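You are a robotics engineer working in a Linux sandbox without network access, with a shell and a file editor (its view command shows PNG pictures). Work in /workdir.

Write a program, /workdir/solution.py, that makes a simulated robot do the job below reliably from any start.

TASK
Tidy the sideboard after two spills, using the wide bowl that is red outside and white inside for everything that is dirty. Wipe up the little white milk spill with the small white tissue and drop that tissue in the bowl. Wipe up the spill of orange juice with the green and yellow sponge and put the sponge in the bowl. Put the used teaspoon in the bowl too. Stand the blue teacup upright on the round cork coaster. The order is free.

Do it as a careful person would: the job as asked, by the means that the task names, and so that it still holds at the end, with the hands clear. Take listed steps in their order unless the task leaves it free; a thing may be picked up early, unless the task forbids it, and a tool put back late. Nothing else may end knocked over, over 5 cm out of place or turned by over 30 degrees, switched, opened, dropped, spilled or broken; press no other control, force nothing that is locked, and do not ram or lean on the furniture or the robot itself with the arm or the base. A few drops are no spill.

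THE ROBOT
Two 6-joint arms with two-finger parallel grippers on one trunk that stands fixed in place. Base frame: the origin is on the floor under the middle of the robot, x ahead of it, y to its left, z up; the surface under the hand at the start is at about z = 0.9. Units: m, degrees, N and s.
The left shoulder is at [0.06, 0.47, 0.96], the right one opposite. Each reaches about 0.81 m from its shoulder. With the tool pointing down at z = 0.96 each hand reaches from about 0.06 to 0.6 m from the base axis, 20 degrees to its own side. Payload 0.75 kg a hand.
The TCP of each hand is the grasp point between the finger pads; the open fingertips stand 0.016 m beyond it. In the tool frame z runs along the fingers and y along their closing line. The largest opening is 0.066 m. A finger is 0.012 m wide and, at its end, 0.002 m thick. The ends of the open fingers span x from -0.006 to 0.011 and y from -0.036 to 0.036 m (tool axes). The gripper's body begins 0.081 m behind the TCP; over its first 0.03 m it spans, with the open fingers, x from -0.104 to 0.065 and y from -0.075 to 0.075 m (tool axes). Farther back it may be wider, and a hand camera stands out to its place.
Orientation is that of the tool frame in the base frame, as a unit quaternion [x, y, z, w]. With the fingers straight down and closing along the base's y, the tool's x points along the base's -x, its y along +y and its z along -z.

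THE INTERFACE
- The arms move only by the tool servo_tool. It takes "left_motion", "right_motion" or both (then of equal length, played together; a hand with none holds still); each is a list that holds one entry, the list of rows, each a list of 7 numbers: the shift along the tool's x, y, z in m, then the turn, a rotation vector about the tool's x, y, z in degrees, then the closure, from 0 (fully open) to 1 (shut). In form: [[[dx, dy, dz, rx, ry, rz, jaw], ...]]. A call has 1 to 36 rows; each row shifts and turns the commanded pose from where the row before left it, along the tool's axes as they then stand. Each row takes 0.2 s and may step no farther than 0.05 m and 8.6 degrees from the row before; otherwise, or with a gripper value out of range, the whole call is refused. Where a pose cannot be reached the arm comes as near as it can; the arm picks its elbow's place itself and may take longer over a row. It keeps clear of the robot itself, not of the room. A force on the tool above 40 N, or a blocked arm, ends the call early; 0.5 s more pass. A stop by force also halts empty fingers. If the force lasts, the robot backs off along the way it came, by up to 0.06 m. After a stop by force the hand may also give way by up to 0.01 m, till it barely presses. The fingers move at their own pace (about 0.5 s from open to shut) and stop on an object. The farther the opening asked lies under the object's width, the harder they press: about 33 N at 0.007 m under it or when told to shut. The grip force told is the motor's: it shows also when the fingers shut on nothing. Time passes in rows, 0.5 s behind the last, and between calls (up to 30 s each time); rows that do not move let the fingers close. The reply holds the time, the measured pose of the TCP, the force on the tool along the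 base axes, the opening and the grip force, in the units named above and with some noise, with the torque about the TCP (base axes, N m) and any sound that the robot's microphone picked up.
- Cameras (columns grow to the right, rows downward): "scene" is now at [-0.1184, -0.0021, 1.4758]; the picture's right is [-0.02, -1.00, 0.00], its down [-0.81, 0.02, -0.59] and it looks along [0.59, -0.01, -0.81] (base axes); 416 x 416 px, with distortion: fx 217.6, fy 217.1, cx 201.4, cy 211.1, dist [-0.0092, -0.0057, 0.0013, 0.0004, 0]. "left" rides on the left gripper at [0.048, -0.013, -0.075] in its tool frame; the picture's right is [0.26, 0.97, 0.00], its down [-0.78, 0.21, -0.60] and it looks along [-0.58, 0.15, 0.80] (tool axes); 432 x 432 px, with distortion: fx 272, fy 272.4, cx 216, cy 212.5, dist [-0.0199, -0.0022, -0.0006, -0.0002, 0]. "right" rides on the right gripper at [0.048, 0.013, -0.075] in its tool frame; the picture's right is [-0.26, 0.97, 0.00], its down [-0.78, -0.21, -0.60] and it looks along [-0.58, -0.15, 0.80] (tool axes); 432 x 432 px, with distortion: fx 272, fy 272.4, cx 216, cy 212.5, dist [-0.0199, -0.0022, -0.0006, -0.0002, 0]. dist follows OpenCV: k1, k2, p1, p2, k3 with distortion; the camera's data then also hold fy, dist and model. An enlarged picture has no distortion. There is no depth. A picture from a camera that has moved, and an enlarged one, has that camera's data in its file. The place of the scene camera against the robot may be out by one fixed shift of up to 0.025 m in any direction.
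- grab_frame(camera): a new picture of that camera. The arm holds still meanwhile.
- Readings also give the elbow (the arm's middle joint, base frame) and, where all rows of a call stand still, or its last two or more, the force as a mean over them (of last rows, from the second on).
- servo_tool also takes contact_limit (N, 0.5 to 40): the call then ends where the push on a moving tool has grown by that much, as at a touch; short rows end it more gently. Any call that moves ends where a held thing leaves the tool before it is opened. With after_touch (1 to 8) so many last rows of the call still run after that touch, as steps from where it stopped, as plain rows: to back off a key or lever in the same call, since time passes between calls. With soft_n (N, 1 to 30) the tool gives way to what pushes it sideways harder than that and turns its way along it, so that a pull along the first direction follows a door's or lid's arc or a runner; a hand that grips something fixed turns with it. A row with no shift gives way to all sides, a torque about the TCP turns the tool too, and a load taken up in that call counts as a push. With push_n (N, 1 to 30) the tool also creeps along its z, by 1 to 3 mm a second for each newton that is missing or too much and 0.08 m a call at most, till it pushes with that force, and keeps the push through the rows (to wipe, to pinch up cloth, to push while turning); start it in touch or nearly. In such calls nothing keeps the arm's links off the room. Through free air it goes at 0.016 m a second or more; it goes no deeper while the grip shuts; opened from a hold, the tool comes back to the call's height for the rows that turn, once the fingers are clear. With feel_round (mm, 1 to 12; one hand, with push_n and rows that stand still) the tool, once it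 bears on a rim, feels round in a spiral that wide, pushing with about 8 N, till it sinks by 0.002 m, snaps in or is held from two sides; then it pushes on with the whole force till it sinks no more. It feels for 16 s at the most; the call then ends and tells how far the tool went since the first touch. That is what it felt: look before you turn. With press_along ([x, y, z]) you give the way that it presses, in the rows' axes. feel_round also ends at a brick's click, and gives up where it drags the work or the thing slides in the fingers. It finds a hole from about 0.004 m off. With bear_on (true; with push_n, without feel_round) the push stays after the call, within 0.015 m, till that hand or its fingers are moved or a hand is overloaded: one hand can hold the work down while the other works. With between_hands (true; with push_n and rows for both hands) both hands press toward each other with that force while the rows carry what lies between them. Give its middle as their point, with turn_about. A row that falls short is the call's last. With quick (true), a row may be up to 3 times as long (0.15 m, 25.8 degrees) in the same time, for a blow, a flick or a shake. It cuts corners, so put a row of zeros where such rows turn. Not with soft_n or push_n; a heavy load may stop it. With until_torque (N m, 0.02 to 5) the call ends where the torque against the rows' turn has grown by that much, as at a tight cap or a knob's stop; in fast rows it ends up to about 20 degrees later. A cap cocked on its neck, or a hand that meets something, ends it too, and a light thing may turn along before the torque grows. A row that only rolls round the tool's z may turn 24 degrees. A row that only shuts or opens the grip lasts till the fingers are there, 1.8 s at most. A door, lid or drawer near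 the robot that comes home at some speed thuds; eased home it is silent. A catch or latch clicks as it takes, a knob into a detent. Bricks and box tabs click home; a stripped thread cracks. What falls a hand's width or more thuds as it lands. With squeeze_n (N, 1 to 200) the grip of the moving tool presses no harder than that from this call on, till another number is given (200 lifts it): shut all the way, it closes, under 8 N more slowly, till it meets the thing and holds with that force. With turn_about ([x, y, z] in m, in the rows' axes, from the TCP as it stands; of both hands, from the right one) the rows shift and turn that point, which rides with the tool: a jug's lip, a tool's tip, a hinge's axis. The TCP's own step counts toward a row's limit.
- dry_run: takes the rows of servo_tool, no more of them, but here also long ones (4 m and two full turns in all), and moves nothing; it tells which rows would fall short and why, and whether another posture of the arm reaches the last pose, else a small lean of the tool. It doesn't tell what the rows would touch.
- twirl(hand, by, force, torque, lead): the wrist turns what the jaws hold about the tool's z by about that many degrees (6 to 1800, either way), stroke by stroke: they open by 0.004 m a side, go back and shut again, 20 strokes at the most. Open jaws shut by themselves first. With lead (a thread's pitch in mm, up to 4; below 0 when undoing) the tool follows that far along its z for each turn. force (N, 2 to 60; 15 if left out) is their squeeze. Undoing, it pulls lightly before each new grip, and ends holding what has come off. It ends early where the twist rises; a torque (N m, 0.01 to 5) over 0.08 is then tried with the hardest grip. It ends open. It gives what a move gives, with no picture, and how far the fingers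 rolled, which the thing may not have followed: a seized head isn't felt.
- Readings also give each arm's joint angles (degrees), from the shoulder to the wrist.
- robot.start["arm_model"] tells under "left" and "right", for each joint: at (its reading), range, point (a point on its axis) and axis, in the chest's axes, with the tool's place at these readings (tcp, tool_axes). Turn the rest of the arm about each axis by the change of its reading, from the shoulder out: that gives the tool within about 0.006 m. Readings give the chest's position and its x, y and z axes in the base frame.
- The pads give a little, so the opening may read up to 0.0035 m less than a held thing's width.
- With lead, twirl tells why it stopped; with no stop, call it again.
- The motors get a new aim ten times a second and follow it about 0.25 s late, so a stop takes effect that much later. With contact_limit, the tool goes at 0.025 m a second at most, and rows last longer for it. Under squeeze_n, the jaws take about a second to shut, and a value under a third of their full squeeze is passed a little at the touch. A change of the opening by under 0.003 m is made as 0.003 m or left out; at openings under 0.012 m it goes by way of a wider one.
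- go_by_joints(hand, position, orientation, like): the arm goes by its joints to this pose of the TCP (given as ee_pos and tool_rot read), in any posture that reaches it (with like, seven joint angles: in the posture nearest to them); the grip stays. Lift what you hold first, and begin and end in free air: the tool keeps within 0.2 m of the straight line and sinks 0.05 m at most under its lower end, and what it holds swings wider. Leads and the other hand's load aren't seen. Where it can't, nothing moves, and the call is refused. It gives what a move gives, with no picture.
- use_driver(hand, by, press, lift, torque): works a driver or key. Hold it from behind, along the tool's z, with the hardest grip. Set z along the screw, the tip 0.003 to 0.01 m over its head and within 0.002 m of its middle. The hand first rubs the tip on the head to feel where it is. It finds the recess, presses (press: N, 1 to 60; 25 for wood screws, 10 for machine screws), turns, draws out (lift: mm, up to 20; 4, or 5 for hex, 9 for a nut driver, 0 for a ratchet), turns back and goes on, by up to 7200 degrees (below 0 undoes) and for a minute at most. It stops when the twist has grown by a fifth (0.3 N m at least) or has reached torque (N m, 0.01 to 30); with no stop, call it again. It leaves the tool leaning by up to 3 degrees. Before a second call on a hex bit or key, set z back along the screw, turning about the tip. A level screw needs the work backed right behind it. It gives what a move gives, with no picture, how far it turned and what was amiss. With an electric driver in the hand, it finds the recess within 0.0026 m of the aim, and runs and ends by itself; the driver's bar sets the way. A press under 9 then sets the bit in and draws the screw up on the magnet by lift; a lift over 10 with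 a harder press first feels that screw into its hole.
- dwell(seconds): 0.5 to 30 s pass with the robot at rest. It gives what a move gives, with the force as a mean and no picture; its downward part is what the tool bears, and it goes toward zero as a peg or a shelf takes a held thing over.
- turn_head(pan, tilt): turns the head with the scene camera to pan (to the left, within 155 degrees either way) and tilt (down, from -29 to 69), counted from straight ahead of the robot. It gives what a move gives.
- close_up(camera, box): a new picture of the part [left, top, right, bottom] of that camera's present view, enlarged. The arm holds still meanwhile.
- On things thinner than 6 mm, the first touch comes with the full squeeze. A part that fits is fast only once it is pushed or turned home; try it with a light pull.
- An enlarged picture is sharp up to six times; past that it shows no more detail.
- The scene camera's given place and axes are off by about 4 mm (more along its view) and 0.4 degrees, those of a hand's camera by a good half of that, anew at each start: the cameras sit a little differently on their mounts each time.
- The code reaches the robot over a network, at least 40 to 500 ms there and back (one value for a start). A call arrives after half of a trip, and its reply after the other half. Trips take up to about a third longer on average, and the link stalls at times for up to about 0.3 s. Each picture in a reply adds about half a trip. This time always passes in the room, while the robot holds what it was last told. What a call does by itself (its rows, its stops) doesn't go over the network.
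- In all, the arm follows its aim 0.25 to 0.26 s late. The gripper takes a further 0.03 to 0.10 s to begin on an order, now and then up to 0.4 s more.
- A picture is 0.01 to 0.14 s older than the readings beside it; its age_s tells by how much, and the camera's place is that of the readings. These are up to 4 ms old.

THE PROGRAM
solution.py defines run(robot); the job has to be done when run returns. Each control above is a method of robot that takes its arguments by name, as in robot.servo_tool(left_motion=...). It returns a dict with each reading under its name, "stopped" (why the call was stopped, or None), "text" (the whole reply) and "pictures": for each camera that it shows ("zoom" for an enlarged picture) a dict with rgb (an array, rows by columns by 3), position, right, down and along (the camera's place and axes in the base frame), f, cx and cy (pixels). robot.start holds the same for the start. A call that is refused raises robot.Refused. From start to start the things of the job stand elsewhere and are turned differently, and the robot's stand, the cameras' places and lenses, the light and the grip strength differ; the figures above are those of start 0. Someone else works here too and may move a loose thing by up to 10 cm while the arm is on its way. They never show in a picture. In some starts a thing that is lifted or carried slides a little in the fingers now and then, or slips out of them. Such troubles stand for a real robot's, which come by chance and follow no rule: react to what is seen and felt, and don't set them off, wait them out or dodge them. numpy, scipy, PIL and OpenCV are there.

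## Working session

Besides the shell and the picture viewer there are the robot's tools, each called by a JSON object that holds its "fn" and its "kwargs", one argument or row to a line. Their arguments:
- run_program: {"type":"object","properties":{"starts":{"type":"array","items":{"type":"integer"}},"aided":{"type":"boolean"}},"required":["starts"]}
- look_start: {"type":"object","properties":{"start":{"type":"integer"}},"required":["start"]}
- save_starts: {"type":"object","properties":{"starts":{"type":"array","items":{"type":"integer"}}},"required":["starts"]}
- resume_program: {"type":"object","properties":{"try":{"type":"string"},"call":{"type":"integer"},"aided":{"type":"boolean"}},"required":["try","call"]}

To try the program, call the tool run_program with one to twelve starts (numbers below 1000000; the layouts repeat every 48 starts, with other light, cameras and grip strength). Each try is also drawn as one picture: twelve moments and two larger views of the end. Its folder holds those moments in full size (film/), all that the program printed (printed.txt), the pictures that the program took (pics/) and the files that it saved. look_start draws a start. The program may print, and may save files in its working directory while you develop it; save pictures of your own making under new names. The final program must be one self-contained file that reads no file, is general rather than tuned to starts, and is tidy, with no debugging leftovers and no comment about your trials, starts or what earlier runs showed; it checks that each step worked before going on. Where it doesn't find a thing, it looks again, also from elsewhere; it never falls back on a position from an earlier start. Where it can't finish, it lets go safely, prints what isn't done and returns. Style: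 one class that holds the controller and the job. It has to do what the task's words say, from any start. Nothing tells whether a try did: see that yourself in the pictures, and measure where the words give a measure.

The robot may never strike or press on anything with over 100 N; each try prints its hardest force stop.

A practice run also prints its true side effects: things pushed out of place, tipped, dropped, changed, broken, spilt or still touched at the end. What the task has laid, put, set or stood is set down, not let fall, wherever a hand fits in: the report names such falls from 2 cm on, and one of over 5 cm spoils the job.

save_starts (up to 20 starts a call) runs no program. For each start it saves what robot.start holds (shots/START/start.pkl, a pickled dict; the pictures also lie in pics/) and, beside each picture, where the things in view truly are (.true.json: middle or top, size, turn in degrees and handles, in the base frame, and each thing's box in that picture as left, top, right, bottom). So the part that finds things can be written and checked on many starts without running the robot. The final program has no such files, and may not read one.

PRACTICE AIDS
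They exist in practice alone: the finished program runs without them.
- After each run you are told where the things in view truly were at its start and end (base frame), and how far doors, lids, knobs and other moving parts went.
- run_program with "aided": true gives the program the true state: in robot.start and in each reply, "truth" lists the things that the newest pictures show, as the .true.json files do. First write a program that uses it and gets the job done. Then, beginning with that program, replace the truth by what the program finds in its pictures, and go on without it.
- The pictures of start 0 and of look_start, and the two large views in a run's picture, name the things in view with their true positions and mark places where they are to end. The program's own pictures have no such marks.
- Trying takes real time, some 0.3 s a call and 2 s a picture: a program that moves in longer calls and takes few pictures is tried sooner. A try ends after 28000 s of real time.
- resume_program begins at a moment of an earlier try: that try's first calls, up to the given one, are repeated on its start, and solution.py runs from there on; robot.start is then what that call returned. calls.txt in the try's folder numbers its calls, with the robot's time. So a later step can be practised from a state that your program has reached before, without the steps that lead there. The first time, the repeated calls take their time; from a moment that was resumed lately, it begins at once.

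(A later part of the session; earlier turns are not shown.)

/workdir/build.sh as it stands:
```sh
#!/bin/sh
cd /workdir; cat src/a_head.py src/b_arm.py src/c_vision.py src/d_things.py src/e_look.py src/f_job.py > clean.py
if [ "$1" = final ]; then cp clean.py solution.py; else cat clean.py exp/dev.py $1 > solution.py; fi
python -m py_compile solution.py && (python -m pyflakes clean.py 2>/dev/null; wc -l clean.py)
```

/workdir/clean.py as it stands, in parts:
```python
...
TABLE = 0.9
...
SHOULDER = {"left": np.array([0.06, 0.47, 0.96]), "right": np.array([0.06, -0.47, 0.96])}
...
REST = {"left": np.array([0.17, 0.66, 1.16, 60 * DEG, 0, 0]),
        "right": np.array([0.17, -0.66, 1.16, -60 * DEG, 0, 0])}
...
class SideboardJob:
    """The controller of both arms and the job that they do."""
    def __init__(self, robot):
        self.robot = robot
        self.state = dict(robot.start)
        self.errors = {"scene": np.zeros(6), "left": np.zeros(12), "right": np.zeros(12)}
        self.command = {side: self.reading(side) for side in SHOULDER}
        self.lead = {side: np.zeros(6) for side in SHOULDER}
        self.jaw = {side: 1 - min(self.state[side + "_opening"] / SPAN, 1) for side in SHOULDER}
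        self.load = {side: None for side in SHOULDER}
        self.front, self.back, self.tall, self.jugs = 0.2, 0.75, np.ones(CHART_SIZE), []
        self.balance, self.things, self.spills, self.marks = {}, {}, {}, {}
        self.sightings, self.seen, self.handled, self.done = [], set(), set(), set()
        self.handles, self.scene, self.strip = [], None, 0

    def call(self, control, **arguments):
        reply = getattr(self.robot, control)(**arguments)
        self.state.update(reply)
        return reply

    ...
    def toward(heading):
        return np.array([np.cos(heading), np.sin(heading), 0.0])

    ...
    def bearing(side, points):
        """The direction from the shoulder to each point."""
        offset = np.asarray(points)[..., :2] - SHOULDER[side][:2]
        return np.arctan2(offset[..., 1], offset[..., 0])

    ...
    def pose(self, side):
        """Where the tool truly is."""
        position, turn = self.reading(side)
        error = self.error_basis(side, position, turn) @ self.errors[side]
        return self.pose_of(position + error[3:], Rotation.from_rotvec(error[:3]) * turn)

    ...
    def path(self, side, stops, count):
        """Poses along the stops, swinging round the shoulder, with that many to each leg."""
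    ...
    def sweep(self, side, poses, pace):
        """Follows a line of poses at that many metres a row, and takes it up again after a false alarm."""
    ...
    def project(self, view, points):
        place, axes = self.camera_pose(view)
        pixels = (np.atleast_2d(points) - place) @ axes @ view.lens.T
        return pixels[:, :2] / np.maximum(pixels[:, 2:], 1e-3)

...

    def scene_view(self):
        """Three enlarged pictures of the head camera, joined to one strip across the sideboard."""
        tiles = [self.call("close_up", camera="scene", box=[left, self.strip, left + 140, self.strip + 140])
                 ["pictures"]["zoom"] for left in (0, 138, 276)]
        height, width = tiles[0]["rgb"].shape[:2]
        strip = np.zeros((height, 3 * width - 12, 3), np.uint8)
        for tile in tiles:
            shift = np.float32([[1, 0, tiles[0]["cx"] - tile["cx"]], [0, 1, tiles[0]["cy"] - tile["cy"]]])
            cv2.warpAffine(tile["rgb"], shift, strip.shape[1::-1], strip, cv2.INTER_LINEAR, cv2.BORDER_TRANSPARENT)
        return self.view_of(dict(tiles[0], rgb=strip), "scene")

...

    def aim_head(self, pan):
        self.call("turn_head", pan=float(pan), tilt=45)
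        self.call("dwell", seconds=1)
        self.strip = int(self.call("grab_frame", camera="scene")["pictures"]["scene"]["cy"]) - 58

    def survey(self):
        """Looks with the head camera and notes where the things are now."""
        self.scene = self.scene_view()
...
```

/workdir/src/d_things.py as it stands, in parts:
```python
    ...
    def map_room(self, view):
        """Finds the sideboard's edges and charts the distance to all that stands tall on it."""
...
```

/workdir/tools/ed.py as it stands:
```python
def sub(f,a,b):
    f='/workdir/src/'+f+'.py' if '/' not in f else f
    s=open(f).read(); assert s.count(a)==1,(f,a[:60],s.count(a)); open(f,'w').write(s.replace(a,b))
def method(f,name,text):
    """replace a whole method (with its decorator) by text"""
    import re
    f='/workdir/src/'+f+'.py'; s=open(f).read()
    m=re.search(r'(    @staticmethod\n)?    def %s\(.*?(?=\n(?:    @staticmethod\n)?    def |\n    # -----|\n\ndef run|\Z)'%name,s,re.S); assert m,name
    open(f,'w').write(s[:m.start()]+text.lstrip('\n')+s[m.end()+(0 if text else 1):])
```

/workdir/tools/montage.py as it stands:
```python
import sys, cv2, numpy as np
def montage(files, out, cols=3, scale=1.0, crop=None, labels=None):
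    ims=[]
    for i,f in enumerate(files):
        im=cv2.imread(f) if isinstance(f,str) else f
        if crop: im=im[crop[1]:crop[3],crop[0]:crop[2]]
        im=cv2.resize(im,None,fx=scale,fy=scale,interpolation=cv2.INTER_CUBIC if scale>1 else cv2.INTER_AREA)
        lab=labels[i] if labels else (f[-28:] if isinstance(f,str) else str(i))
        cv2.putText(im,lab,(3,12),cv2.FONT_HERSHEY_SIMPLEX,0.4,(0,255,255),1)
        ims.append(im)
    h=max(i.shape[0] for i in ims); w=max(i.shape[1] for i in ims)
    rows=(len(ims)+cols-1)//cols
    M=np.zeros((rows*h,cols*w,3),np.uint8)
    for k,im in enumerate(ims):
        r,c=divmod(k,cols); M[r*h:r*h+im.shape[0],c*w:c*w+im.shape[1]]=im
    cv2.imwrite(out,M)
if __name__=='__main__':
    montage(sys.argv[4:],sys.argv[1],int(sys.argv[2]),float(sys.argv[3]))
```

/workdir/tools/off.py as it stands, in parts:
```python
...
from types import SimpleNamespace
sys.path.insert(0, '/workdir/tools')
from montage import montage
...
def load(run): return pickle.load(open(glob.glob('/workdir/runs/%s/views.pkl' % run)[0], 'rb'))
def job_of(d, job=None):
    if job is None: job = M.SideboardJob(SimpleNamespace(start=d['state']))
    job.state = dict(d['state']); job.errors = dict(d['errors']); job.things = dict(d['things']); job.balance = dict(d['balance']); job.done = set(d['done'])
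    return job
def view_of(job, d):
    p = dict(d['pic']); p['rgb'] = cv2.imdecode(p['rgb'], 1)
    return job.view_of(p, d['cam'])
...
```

View /workdir/start0/pics/000_scene.png

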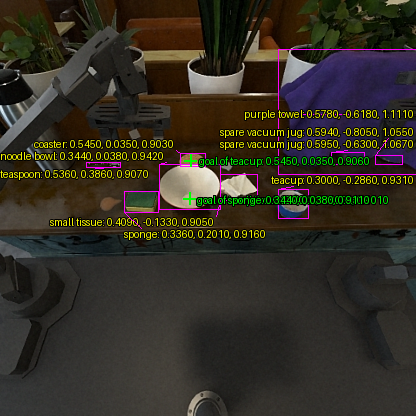

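```bash
cd /workdir; ls runs/016_start0 runs/016_start0/pics | head -30; cat runs/016_start0/log.txt | cut -c1-260 | head -70
```

```text
runs/016_start0:
calls.txt
film
film.png
log.txt
moves.txt
pics
printed.txt
solution.py
views.pkl

runs/016_start0/pics:
000_left.json
000_left.png
000_right.json
000_right.png
000_scene.json
000_scene.png
006_scene.json
006_scene.png
007_zoom.json
007_zoom.png
008_zoom.json
008_zoom.png
009_zoom.json
009_zoom.png
013_scene.json
013_scene.png
014_zoom.json
014_zoom.png
  10.3 #8 map_room  -> front 0.219 jugs [array([0.55 , 0.574])]
  15.8 #14 map_room  -> front 0.219 jugs [array([0.547, 0.573])]
  23.6 #15 travel left [0.262 0.261 1.113 h-46 r0 l0] ->  @[0.260 0.266 1.114 h-46 r-0 l0] g0.0660 F[-6.  8. -7.]
  23.6 #18 survey  -> bowl[0.343 0.025 0.063] coaster[0.543 0.021 0.77 ] cup[ 0.29  -0.289 -0.066] sponge[0.333 0.188 1.486] spoon[0.407 0.772 0.628] tissue[ 0.412 -0.149  0.   ] milk[ 0.518 -0.116]13 juice[0.343 0.305]22
  27.0 #20 compare left -> scene [ 0.2  0.1  0.  -4.   4.   3.2] arm [ 0.1 -0.  -0.3  0.8  2.1 -1.2] n11
  30.6 #21 travel left [0.302 0.203 1.159 h-82 r4 l8] ->  @[0.300 0.208 1.159 h-82 r4 l8] g0.0660 F[-9.  9. -9.]
  30.6 #24 survey  -> bowl[ 0.341  0.031 -0.017] coaster[ 0.541  0.027 -0.104] cup[ 0.287 -0.284  0.013] sponge[0.331 0.195 1.484] spoon[0.405 0.784 0.628] tissue[ 0.41  -0.143  0.   ] milk[ 0.518 -0.116]13 juice[0.343 0.305]22
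  34.0 #26 compare left -> scene [ 0.5 -0.2  0.  -2.   7.7 -1. ] arm [ 0.1  0.1 -0.1  1.8  1.8 -1.2] n19
  39.0 #27 travel left [0.203 0.200 1.165 h1 r-0 l0] ->  @[0.207 0.198 1.162 h1 r0 l0] g0.0660 F[  7. -12.   9.]
  39.0 #30 survey  -> bowl[0.344 0.037 0.106] coaster[0.545 0.034 0.093] cup[ 0.289 -0.275 -0.064] sponge[0.335 0.202 1.481] spoon[ 0.384  0.77  -2.199] tissue[ 0.412 -0.136  0.   ] milk[ 0.519 -0.103]13 juice[0.345 0.32 ]22
  42.4 #32 compare left -> scene [ 0.5 -0.2  0.  -0.8  7.  -0.6] arm [ 0.1  0.3 -0.2  1.7  1.6 -1.2] n21
  45.7 #33 travel left [0.258 0.090 1.113 h-32 r-0 l0] ->  @[0.258 0.092 1.114 h-31 r0 l0] g0.0660 F[ -7.  15. -12.]
  45.7 #36 survey  -> bowl[0.344 0.036 0.057] coaster[0.546 0.031 0.216] cup[ 0.29  -0.277 -0.026] sponge[0.336 0.2   1.481] tissue[ 0.412 -0.136  0.   ] milk[ 0.519 -0.103]13 juice[0.347 0.318]23
  49.2 #38 compare left -> scene [ 0.5 -0.2  0.  -0.7  6.8 -1.4] arm [ 0.   0.3 -0.2  1.6  1.7 -1.4] n24
  55.5 #39 travel left [0.170 0.660 1.160 h60 r0 l0] ->  @[0.171 0.659 1.155 h60 r-1 l-1] g0.0660 F[ -4.  -7. -10.]
  59.9 #40 travel right [0.211 -0.342 1.113 h40 r0 l0] ->  @[0.213 -0.342 1.113 h40 r-0 l-1] g0.0660 F[8. 6. 9.]
  59.9 #43 survey  -> bowl[0.344 0.036 0.109] coaster[ 0.545  0.033 -0.09 ] cup[ 0.289 -0.276  0.012] sponge[0.335 0.201 1.48 ] spoon[ 0.535  0.395 -1.501] tissue[ 0.412 -0.136  0.   ] milk[ 0.519 -0.103]13 juice[0.347 0.318]23
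  63.4 #45 compare right -> scene [ 0.4 -0.1  0.2  1.2  5.1  0.4] arm [ 0.1  0.1  0.5  0.2 -1.9  1.8] n28
  67.2 #46 travel right [0.317 -0.139 1.159 h85 r-4 l8] ->  @[0.316 -0.141 1.157 h85 r-4 l7] g0.0660 F[-11. -14. -16.]
  67.2 #49 survey  -> bowl[0.346 0.035 0.019] coaster[0.546 0.033 0.518] cup[ 0.293 -0.278  0.133] sponge[0.336 0.2   1.486] spoon[ 0.535  0.395 -1.501] tissue[ 0.415 -0.138  0.   ] milk[ 0.519 -0.103]13 juice[0.347 0.318]23
  70.7 #51 compare right -> scene [ 0.4 -0.   0.2  0.4  5.7  2.6] arm [-0.1 -0.2  0.1  0.2 -1.   1.3] n30
  76.1 #52 travel right [0.161 -0.266 1.165 h-6 r0 l0] ->  @[0.164 -0.262 1.161 h-5 r-1 l0] g0.0660 F[6. 9. 9.]
  76.1 #55 survey  -> bowl[0.346 0.036 0.012] coaster[ 0.546  0.033 -0.893] cup[ 0.293 -0.279 -0.128] sponge[0.336 0.201 1.486] spoon[ 0.535  0.395 -1.536] tissue[ 0.415 -0.137  0.   ] milk[ 0.519 -0.103]13 juice[0.347 0.318]23
  79.5 #57 compare right -> scene [ 0.4 -0.   0.3  0.7  5.   3.2] arm [-0.2 -0.   0.1  0.1 -1.2  1.1] n31
  83.1 #58 travel right [0.250 -0.047 1.096 h35 r4 l8] ->  @[0.250 -0.051 1.091 h35 r3 l8] g0.0660 F[ -6. -16.  -8.]
  83.1 #61 survey  -> bowl[ 0.347  0.036 -0.032] coaster[ 0.547  0.034 -0.283] cup[ 0.293 -0.279 -0.037] sponge[0.336 0.201 1.487] spoon[ 0.491  0.856 -2.478] milk[ 0.519 -0.103]13 juice[0.347 0.318]23
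  86.3 #63 compare right -> scene [ 0.4 -0.   0.3  1.   5.6  3.7] arm [ 0.  -0.   0.1 -0.1 -1.2  1.3] n33
  93.0 #64 travel right [0.170 -0.660 1.160 h-60 r0 l0] ->  @[0.170 -0.659 1.157 h-60 r1 l-0] g0.0660 F[ -4.   8. -13.]
  93.0 #64 map_room  -> front 0.222 jugs [array([0.553, 0.593])]
  93.0 #67 survey  -> bowl[ 0.348  0.036 -0.   ] coaster[ 0.548  0.034 -0.22 ] cup[ 0.294 -0.279 -0.064] sponge[0.337 0.201 1.487] spoon[ 0.537  0.396 -1.536] tissue[ 0.417 -0.137  0.   ] milk[ 0.523 -0.104]13 juice[0.347 0.32 ]23
  93.0 #70 survey  -> bowl[ 0.348  0.036 -0.025] coaster[0.548 0.034 0.159] cup[ 0.294 -0.279  0.013] sponge[0.337 0.201 1.487] spoon[ 0.537  0.396 -1.536] tissue[ 0.417 -0.137  0.   ] milk[ 0.523 -0.104]13 juice[0.347 0.32 ]23
 103.6 #71 travel left [0.537 0.394 1.027 h-88 r0 l-10] ->  @[0.535 0.395 1.026 h-87 r-0 l-9] g0.0660 F[-19.   6.  -8.]
 103.6 #74 survey  -> bowl[0.347 0.036 0.014] coaster[ 0.548  0.034 -0.18 ] cup[ 0.294 -0.279  0.014] sponge[0.337 0.201 1.488] spoon[ 0.537  0.398 -1.431] tissue[ 0.417 -0.137  0.   ] milk[ 0.523 -0.104]13 juice[0.347 0.32 ]23
 107.0 #76 compare left -> scene [0.4 0.1 0.5 0.1 4.8 3.4] arm [ 0.1  0.2 -0.2  1.4  1.8 -1.7] n34
 110.2 #77 travel left [0.534 0.395 0.967 h-82 r0 l-10] (spoon, handle) ->  @[0.534 0.393 0.966 h-83 r-1 l-9] g0.0450 F[ 6. -2.  5.]
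 110.2 #77 reach_for spoon  -> {side=left end=1 opening=0.045 pose=[0.534 0.395 0.917 h-82 r0 l-10] cost=8.559}
 111.9 #78 line left [0.534 0.395 0.935 h-82 r0 l-10] 0.010 ->  @[0.534 0.394 0.938 h-82 r-0 l-9] g0.0450 F[ 3. -1.  6.]
 119.4 #85 descend left [0.534 0.395 0.917 h-82 r0 l-10] -> True @[0.535 0.396 0.917 h-82 r1 l-10] g0.0451 F[-3.  2. 10.]
 124.9 #88 lift left 0.050 ->  @[0.530 0.394 0.953 h-82 r-2 l-11] g0.0052 F[-0.  1. -8.]
 124.9 #88 take left spoon 200 ((0.526, 0.455, 0.908, 0.014), (0.530, 0.425, 0.908, 0.014), (0.539, 0.366, 0.908, 0.014), (0.543, 0.336, 0.908, 0.014)) ->  @[0.530 0.394 0.953 h-82 r-2 l-11] g0.0052 F[-0.  1. -8.]
 132.2 #89 travel left [0.317 0.063 1.085 h45 r0 l-20] ->  @[0.314 0.065 1.084 h45 r-0 l-20] g0.0052 F[-13.  15. -10.]
 132.2 #92 survey  -> bowl[0.345 0.037 0.054] coaster[0.546 0.034 0.488] cup[ 0.293 -0.278 -0.053] sponge[0.335 0.202 1.49 ] tissue[ 0.414 -0.136  0.   ] milk[ 0.523 -0.104]13 juice[0.347 0.32 ]23
 136.2 #93 line left [0.338 0.029 1.030 h45 r0 l-20] ->  @[0.337 0.032 1.031 h45 r0 l-20] g0.0052 F[-13.  17.  -6.]
 136.2 #93 over_bowl left  0.110 -> [0.338 0.029 0.975 h45 r0 l-20]
 139.1 #95 line left [0.338 0.029 0.987 h45 r0 l-20] 0.010 ->  @[0.340 0.026 0.986 h45 r0 l-20] g0.0052 F[ 8. -8.  5.]
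 140.2 #96 descend left [0.338 0.029 0.975 h45 r0 l-20] -> False @[0.339 0.028 0.974 h45 r1 l-20] g0.0052 F[ 12. -13.   3.]
 144.5 #98 lift left 0.090 ->  @[0.329 0.041 1.048 h44 r2 l-19] g0.0222 F[-2.  0. -8.]
 144.5 #98 let_go left 0.022 ->  @[0.329 0.041 1.048 h44 r2 l-19] g0.0222 F[-2.  0. -8.]
 149.4 #99 travel left [0.170 0.660 1.160 h60 r0 l0] ->  @[0.171 0.661 1.149 h60 r-1 l-3] g0.0222 F[ 1.  1. -7.]
 149.4 #102 survey  -> bowl[0.345 0.037 0.081] coaster[ 0.545  0.035 -0.037] cup[ 0.293 -0.278 -0.024] sponge[0.334 0.202 1.49 ] spoon[ 0.488  0.857 -2.478] tissue[ 0.414 -0.136  0.   ] milk[ 0.523 -0.104]13 juice[0.344 0.32 ]23
 149.4 #102 !! clear_spoon: RuntimeError('the spoon is not in the bowl')
 155.2 #104 recover  -> 
 155.2 #107 survey  -> bowl[ 0.345  0.037 -0.032] coaster[ 0.545  0.035 -0.327] cup[ 0.293 -0.278  0.06 ] sponge[0.335 0.202 1.488] spoon[ 0.488  0.857 -2.478] tissue[ 0.414 -0.136  0.   ] milk[ 0.523 -0.104]13 juice[0.344 0.32 ]23
 160.6 #108 travel left [0.456 0.829 1.027 h38 r0 l10] ->  @[0.454 0.827 1.016 h38 r-1 l9] g0.0660 F[-16. -14.  -7.]
 160.6 #111 survey  -> bowl[ 0.345  0.037 -0.032] coaster[ 0.545  0.035 -0.137] cup[ 0.293 -0.278  0.058] sponge[0.335 0.202 1.491] spoon[ 0.485  0.857 -2.443] tissue[ 0.414 -0.136  0.   ] milk[ 0.523 -0.104]13 juice[0.344 0.32 ]23
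 164.0 #113 compare left -> scene [0.4 0.1 0.5 0.  4.8 3.4] arm [ 0.1  0.2 -0.2  1.4  1.8 -1.7] n34
 166.9 #114 travel left [0.484 0.856 0.967 h40 r0 l10] (spoon, handle) ->  @[0.481 0.858 0.969 h41 r-1 l10] g0.0450 F[-14.  -8.   7.]
 166.9 #114 reach_for spoon  -> {side=left end=-1 opening=0.045 pose=[0.484 0.856 0.917 h40 r0 l10] cost=8.463}
 169.6 #116 line left [0.484 0.856 0.935 h40 r0 l10] 0.010 ->  @[0.487 0.851 0.927 h39 r-0 l9] g0.0450 F[3. 4. 5.]
 177.0 #123 descend left [0.484 0.856 0.917 h40 r0 l10] -> True @[0.486 0.853 0.917 h40 r-0 l11] g0.0440 F[-12. -20.  12.]
 180.5 #125 !! take: RuntimeError('the jaws shut beside the spoon')
 182.1 #126 lift left 0.030 ->  @[0.476 0.863 0.935 h40 r0 l9] g0.0000 F[-16. -16.  -6.]
 186.5 #128 lift left 0.090 ->  @[0.443 0.848 1.003 h40 r1 l7] g0.0400 F[18. 17.  3.]
 189.5 #129 travel left [0.170 0.660 1.160 h60 r0 l0] ->  @[0.172 0.667 1.153 h59 r-1 l-1] g0.0400 F[5. 8. 7.]
 191.2 #130 recover  -> 
 191.2 #133 survey  -> bowl[0.345 0.037 0.032] coaster[0.545 0.035 0.455] cup[ 0.293 -0.278 -0.059] sponge[0.335 0.202 1.491] spoon[ 0.449  0.826 -2.478] tissue[ 0.414 -0.136  0.   ] milk[ 0.523 -0.104]13 juice[0.344 0.32 ]23
 196.6 #134 travel left [0.435 0.813 1.026 h38 r0 l0] ->  @[0.432 0.810 1.015 h38 r-1 l-1] g0.0660 F[-17. -15.  -9.]
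 196.6 #137 survey  -> bowl[ 0.345  0.037 -0.032] coaster[0.545 0.035 0.14 ] cup[ 0.293 -0.278 -0.061] sponge[0.335 0.202 1.491] spoon[ 0.449  0.826 -2.478] tissue[ 0.414 -0.136  0.   ] milk[ 0.523 -0.104]13 juice[0.344 0.32 ]23
 200.0 #139 compare left -> scene [0.4 0.1 0.5 0.  4.8 3.4] arm [ 0.1  0.2 -0.2  1.4  1.8 -1.7] n34
 202.8 #140 travel left [0.449 0.826 0.966 h38 r0 l0] (spoon, handle) ->  @[0.451 0.824 0.958 h38 r-1 l-1] g0.0450 F[2. 2. 5.]
```

```bash
cd /workdir; cp -r src /tmp/src_v2; python exp/t8.py "[(0.7,2,1.3,0,0),(1,1,1.6,0,1),(1,1.5,1.5,0,0.6),(1,1,1.6,0,0.5),(1,1.3,1.6,0,1)]" 2>&1 | cut -c1-400; python - <<'E'
import pickle
S=pickle.load(open('/tmp/spoonset.pkl','rb')); print([s['name'] for s in S])
E
```

```text
(0.7, 2, 1.3, 0, 0) true [('start9', 0.0), ('start9 l20', 0.0), ('start9 l26', 0.0), ('start2 l20', 0.0)] false [('start5 l76', 0.3), ('start22 l32', 0.27), ('start25 r63', 0.23), ('start5 r51', 0.22)]
(1, 1, 1.6, 0, 1) true [('start9 l20', 0.0), ('start2 l20', 0.11), ('start25 r45', 0.18), ('start25 r51', 0.24)] false [('start0 l76', 0.41), ('start22 r51', 0.35), ('start5 r51', 0.33), ('start5 l76', 0.32)]
(1, 1.5, 1.5, 0, 0.6) true [('start9 l20', 0.0), ('start2 l20', 0.0), ('start25 r45', 0.0), ('start25 r51', 0.1)] false [('start0 l76', 0.41), ('start22 r51', 0.33), ('start5 l76', 0.32), ('start6 r51', 0.28)]
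(1, 1, 1.6, 0, 0.5) true [('start9 l20', 0.0), ('start2 l20', 0.08), ('start25 r45', 0.2), ('start25 r51', 0.25)] false [('start0 l76', 0.4), ('start5 l76', 0.32), ('start22 r51', 0.31), ('start25 r63', 0.3)]
(1, 1.3, 1.6, 0, 1) true [('start9 l20', 0.0), ('start2 l20', 0.0), ('start25 r45', 0.08), ('start25 r51', 0.17)] false [('start0 l76', 0.41), ('start22 r51', 0.35), ('start5 l76', 0.31), ('start5 r51', 0.31)]
['start0', 'start21', 'start22', 'start25', 'start29', 'start32', 'start38', 'start4', 'start5', 'start6', 'start9', 'start9 l20', 'start9 l26', 'start9 l32', 'start9 l38', 'start9 r45', 'start9 r51', 'start9 r57', 'start9 r63', 'start0', 'start0 l20', 'start0 l26', 'start0 l32', 'start0 l38', 'start0 r45', 'start0 r51', 'start0 r57', 'start0 r63', 'start0 l76', 'start2', 'start2 l20', 'start2 l26', 'start2 l32', 'start2 l38', 'start2 r45', 'start2 r51', 'start2 r57', 'start2 r63', 'start2 l76', 'start22', 'start22 l20', 'start22 l26', 'start22 l32', 'start22 l38', 'start22 r45', 'start22 r51', 'start22 r57', 'start22 r63', 'start25', 'start25 l20', 'start25 l26', 'start25 l32', 'start25 l38', 'start25 r45', 'start25 r51', 'start25 r57', 'start25 r63', 'start25 l76', 'start5', 'start5 l20', 'start5 l26', 'start5 l32', 'start5 l38', 'start5 r45', 'start5 r51', 'start5 r57', 'start5 r63', 'start5 l76', 'start6', 'start6 l20', 'start6 l26', 'start6 l32', 'start6 l38', 'start6 r45', 'start6 r51', 'start6 r57', 'start6 r63', 'start6 l76']
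```

```bash
cd /workdir; cat > /tmp/e1.py <<'E'
import sys; sys.path.insert(0,'/workdir/tools')
from ed import *
method('e_look','scene_view','''
    def scene_view(self, count=3):
        """That many enlarged pictures of the head camera, joined to one strip across the sideboard."""
        size = self.wide.rgb.shape[1] // count + 2
        row = self.project(self.wide, [self.front + 0.2, 0, TABLE + 0.02])[0, 1]
        top = int(row - size / 2)
        tiles = [self.call("close_up", camera="scene", box=[left, top, left + size, top + size])["pictures"]["zoom"]
                 for left in np.linspace(0, self.wide.rgb.shape[1] - size, count).astype(int).tolist()]
        middle = tiles[count // 2]
        height, width = middle["rgb"].shape[:2]
        strip = dict(middle, cx=middle["cx"] + count // 2 * width, rgb=np.zeros((height, count * width, 3), np.uint8))
        for tile in tiles:
            scale = strip["f"] / tile["f"]
            warp = np.float32([[scale, 0, strip["cx"] - scale * tile["cx"]],
                               [0, scale, strip["cy"] - scale * tile["cy"]]])
            cv2.warpAffine(tile["rgb"], warp, (count * width, height), strip["rgb"], borderMode=cv2.BORDER_TRANSPARENT)
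        return self.view_of(strip, "scene")
''')
method('e_look','aim_head','''
    def aim_head(self, pan):
        self.call("turn_head", pan=float(pan), tilt=45)
        self.call("dwell", seconds=1)
        self.wide = self.view_of(self.call("grab_frame", camera="scene")["pictures"]["scene"], "scene")
        self.map_room(self.wide)
''')
sub('a_head','self.handles, self.scene, self.strip = [], None, 0','self.handles, self.scene, self.wide = [], None, None')
E
python /tmp/e1.py; cat > exp/collect.py <<'E'

def run(robot):
    job = SideboardJob(robot)
    for side in SHOULDER:
        job.jaw[side] = 0.0
        now = job.pose(side)
        inward = np.r_[SHOULDER[side][:2] + 0.22 * job.toward(job.bearing(side, now))[:2], 1.17, now[3:]]
        job.sweep(side, job.path(side, [now, inward, REST[side]], 12), 0.04)
    job.aim_head(0)
    job.scene_view(3); job.scene_view(5)
    pickle.dump(DUMP, open('views.pkl', 'wb'))
E
./build.sh exp/collect.py; python - <<'E'
import sys; sys.path.insert(0,'/workdir/tools')
from off import *
for d in pickle.load(open('exp/set.pkl','rb')):
    if 'wide' in d:
        job=job_of(d); w=view_of(job,dict(d,pic=d['wide'])); job.map_room(w)
        print(d['name'],w.lens[1,2],job.front,job.project(w,[[job.front,0,.9],[job.front+.2,0,.92],[job.front+.45,0,.9],[job.front+.4,0,.97]])[:,1])
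E
```

```text
1295 clean.py
015_start9 211.1 0.2205 [270.024 221.178 186.369 180.69 ]
016_start0 211.1 0.2205 [272.643 219.666 181.913 175.623]
016_start2 211.1 0.2205 [270.931 218.501 181.045 174.646]
016_start22 211.1 0.222 [268.395 221.052 187.04  181.554]
016_start25 211.1 0.2205 [279.384 228.454 191.797 186.05 ]
016_start5 211.1 0.222 [275.214 222.784 185.321 179.193]
016_start6 211.1 0.2205 [278.168 224.312 185.41  179.092]
```

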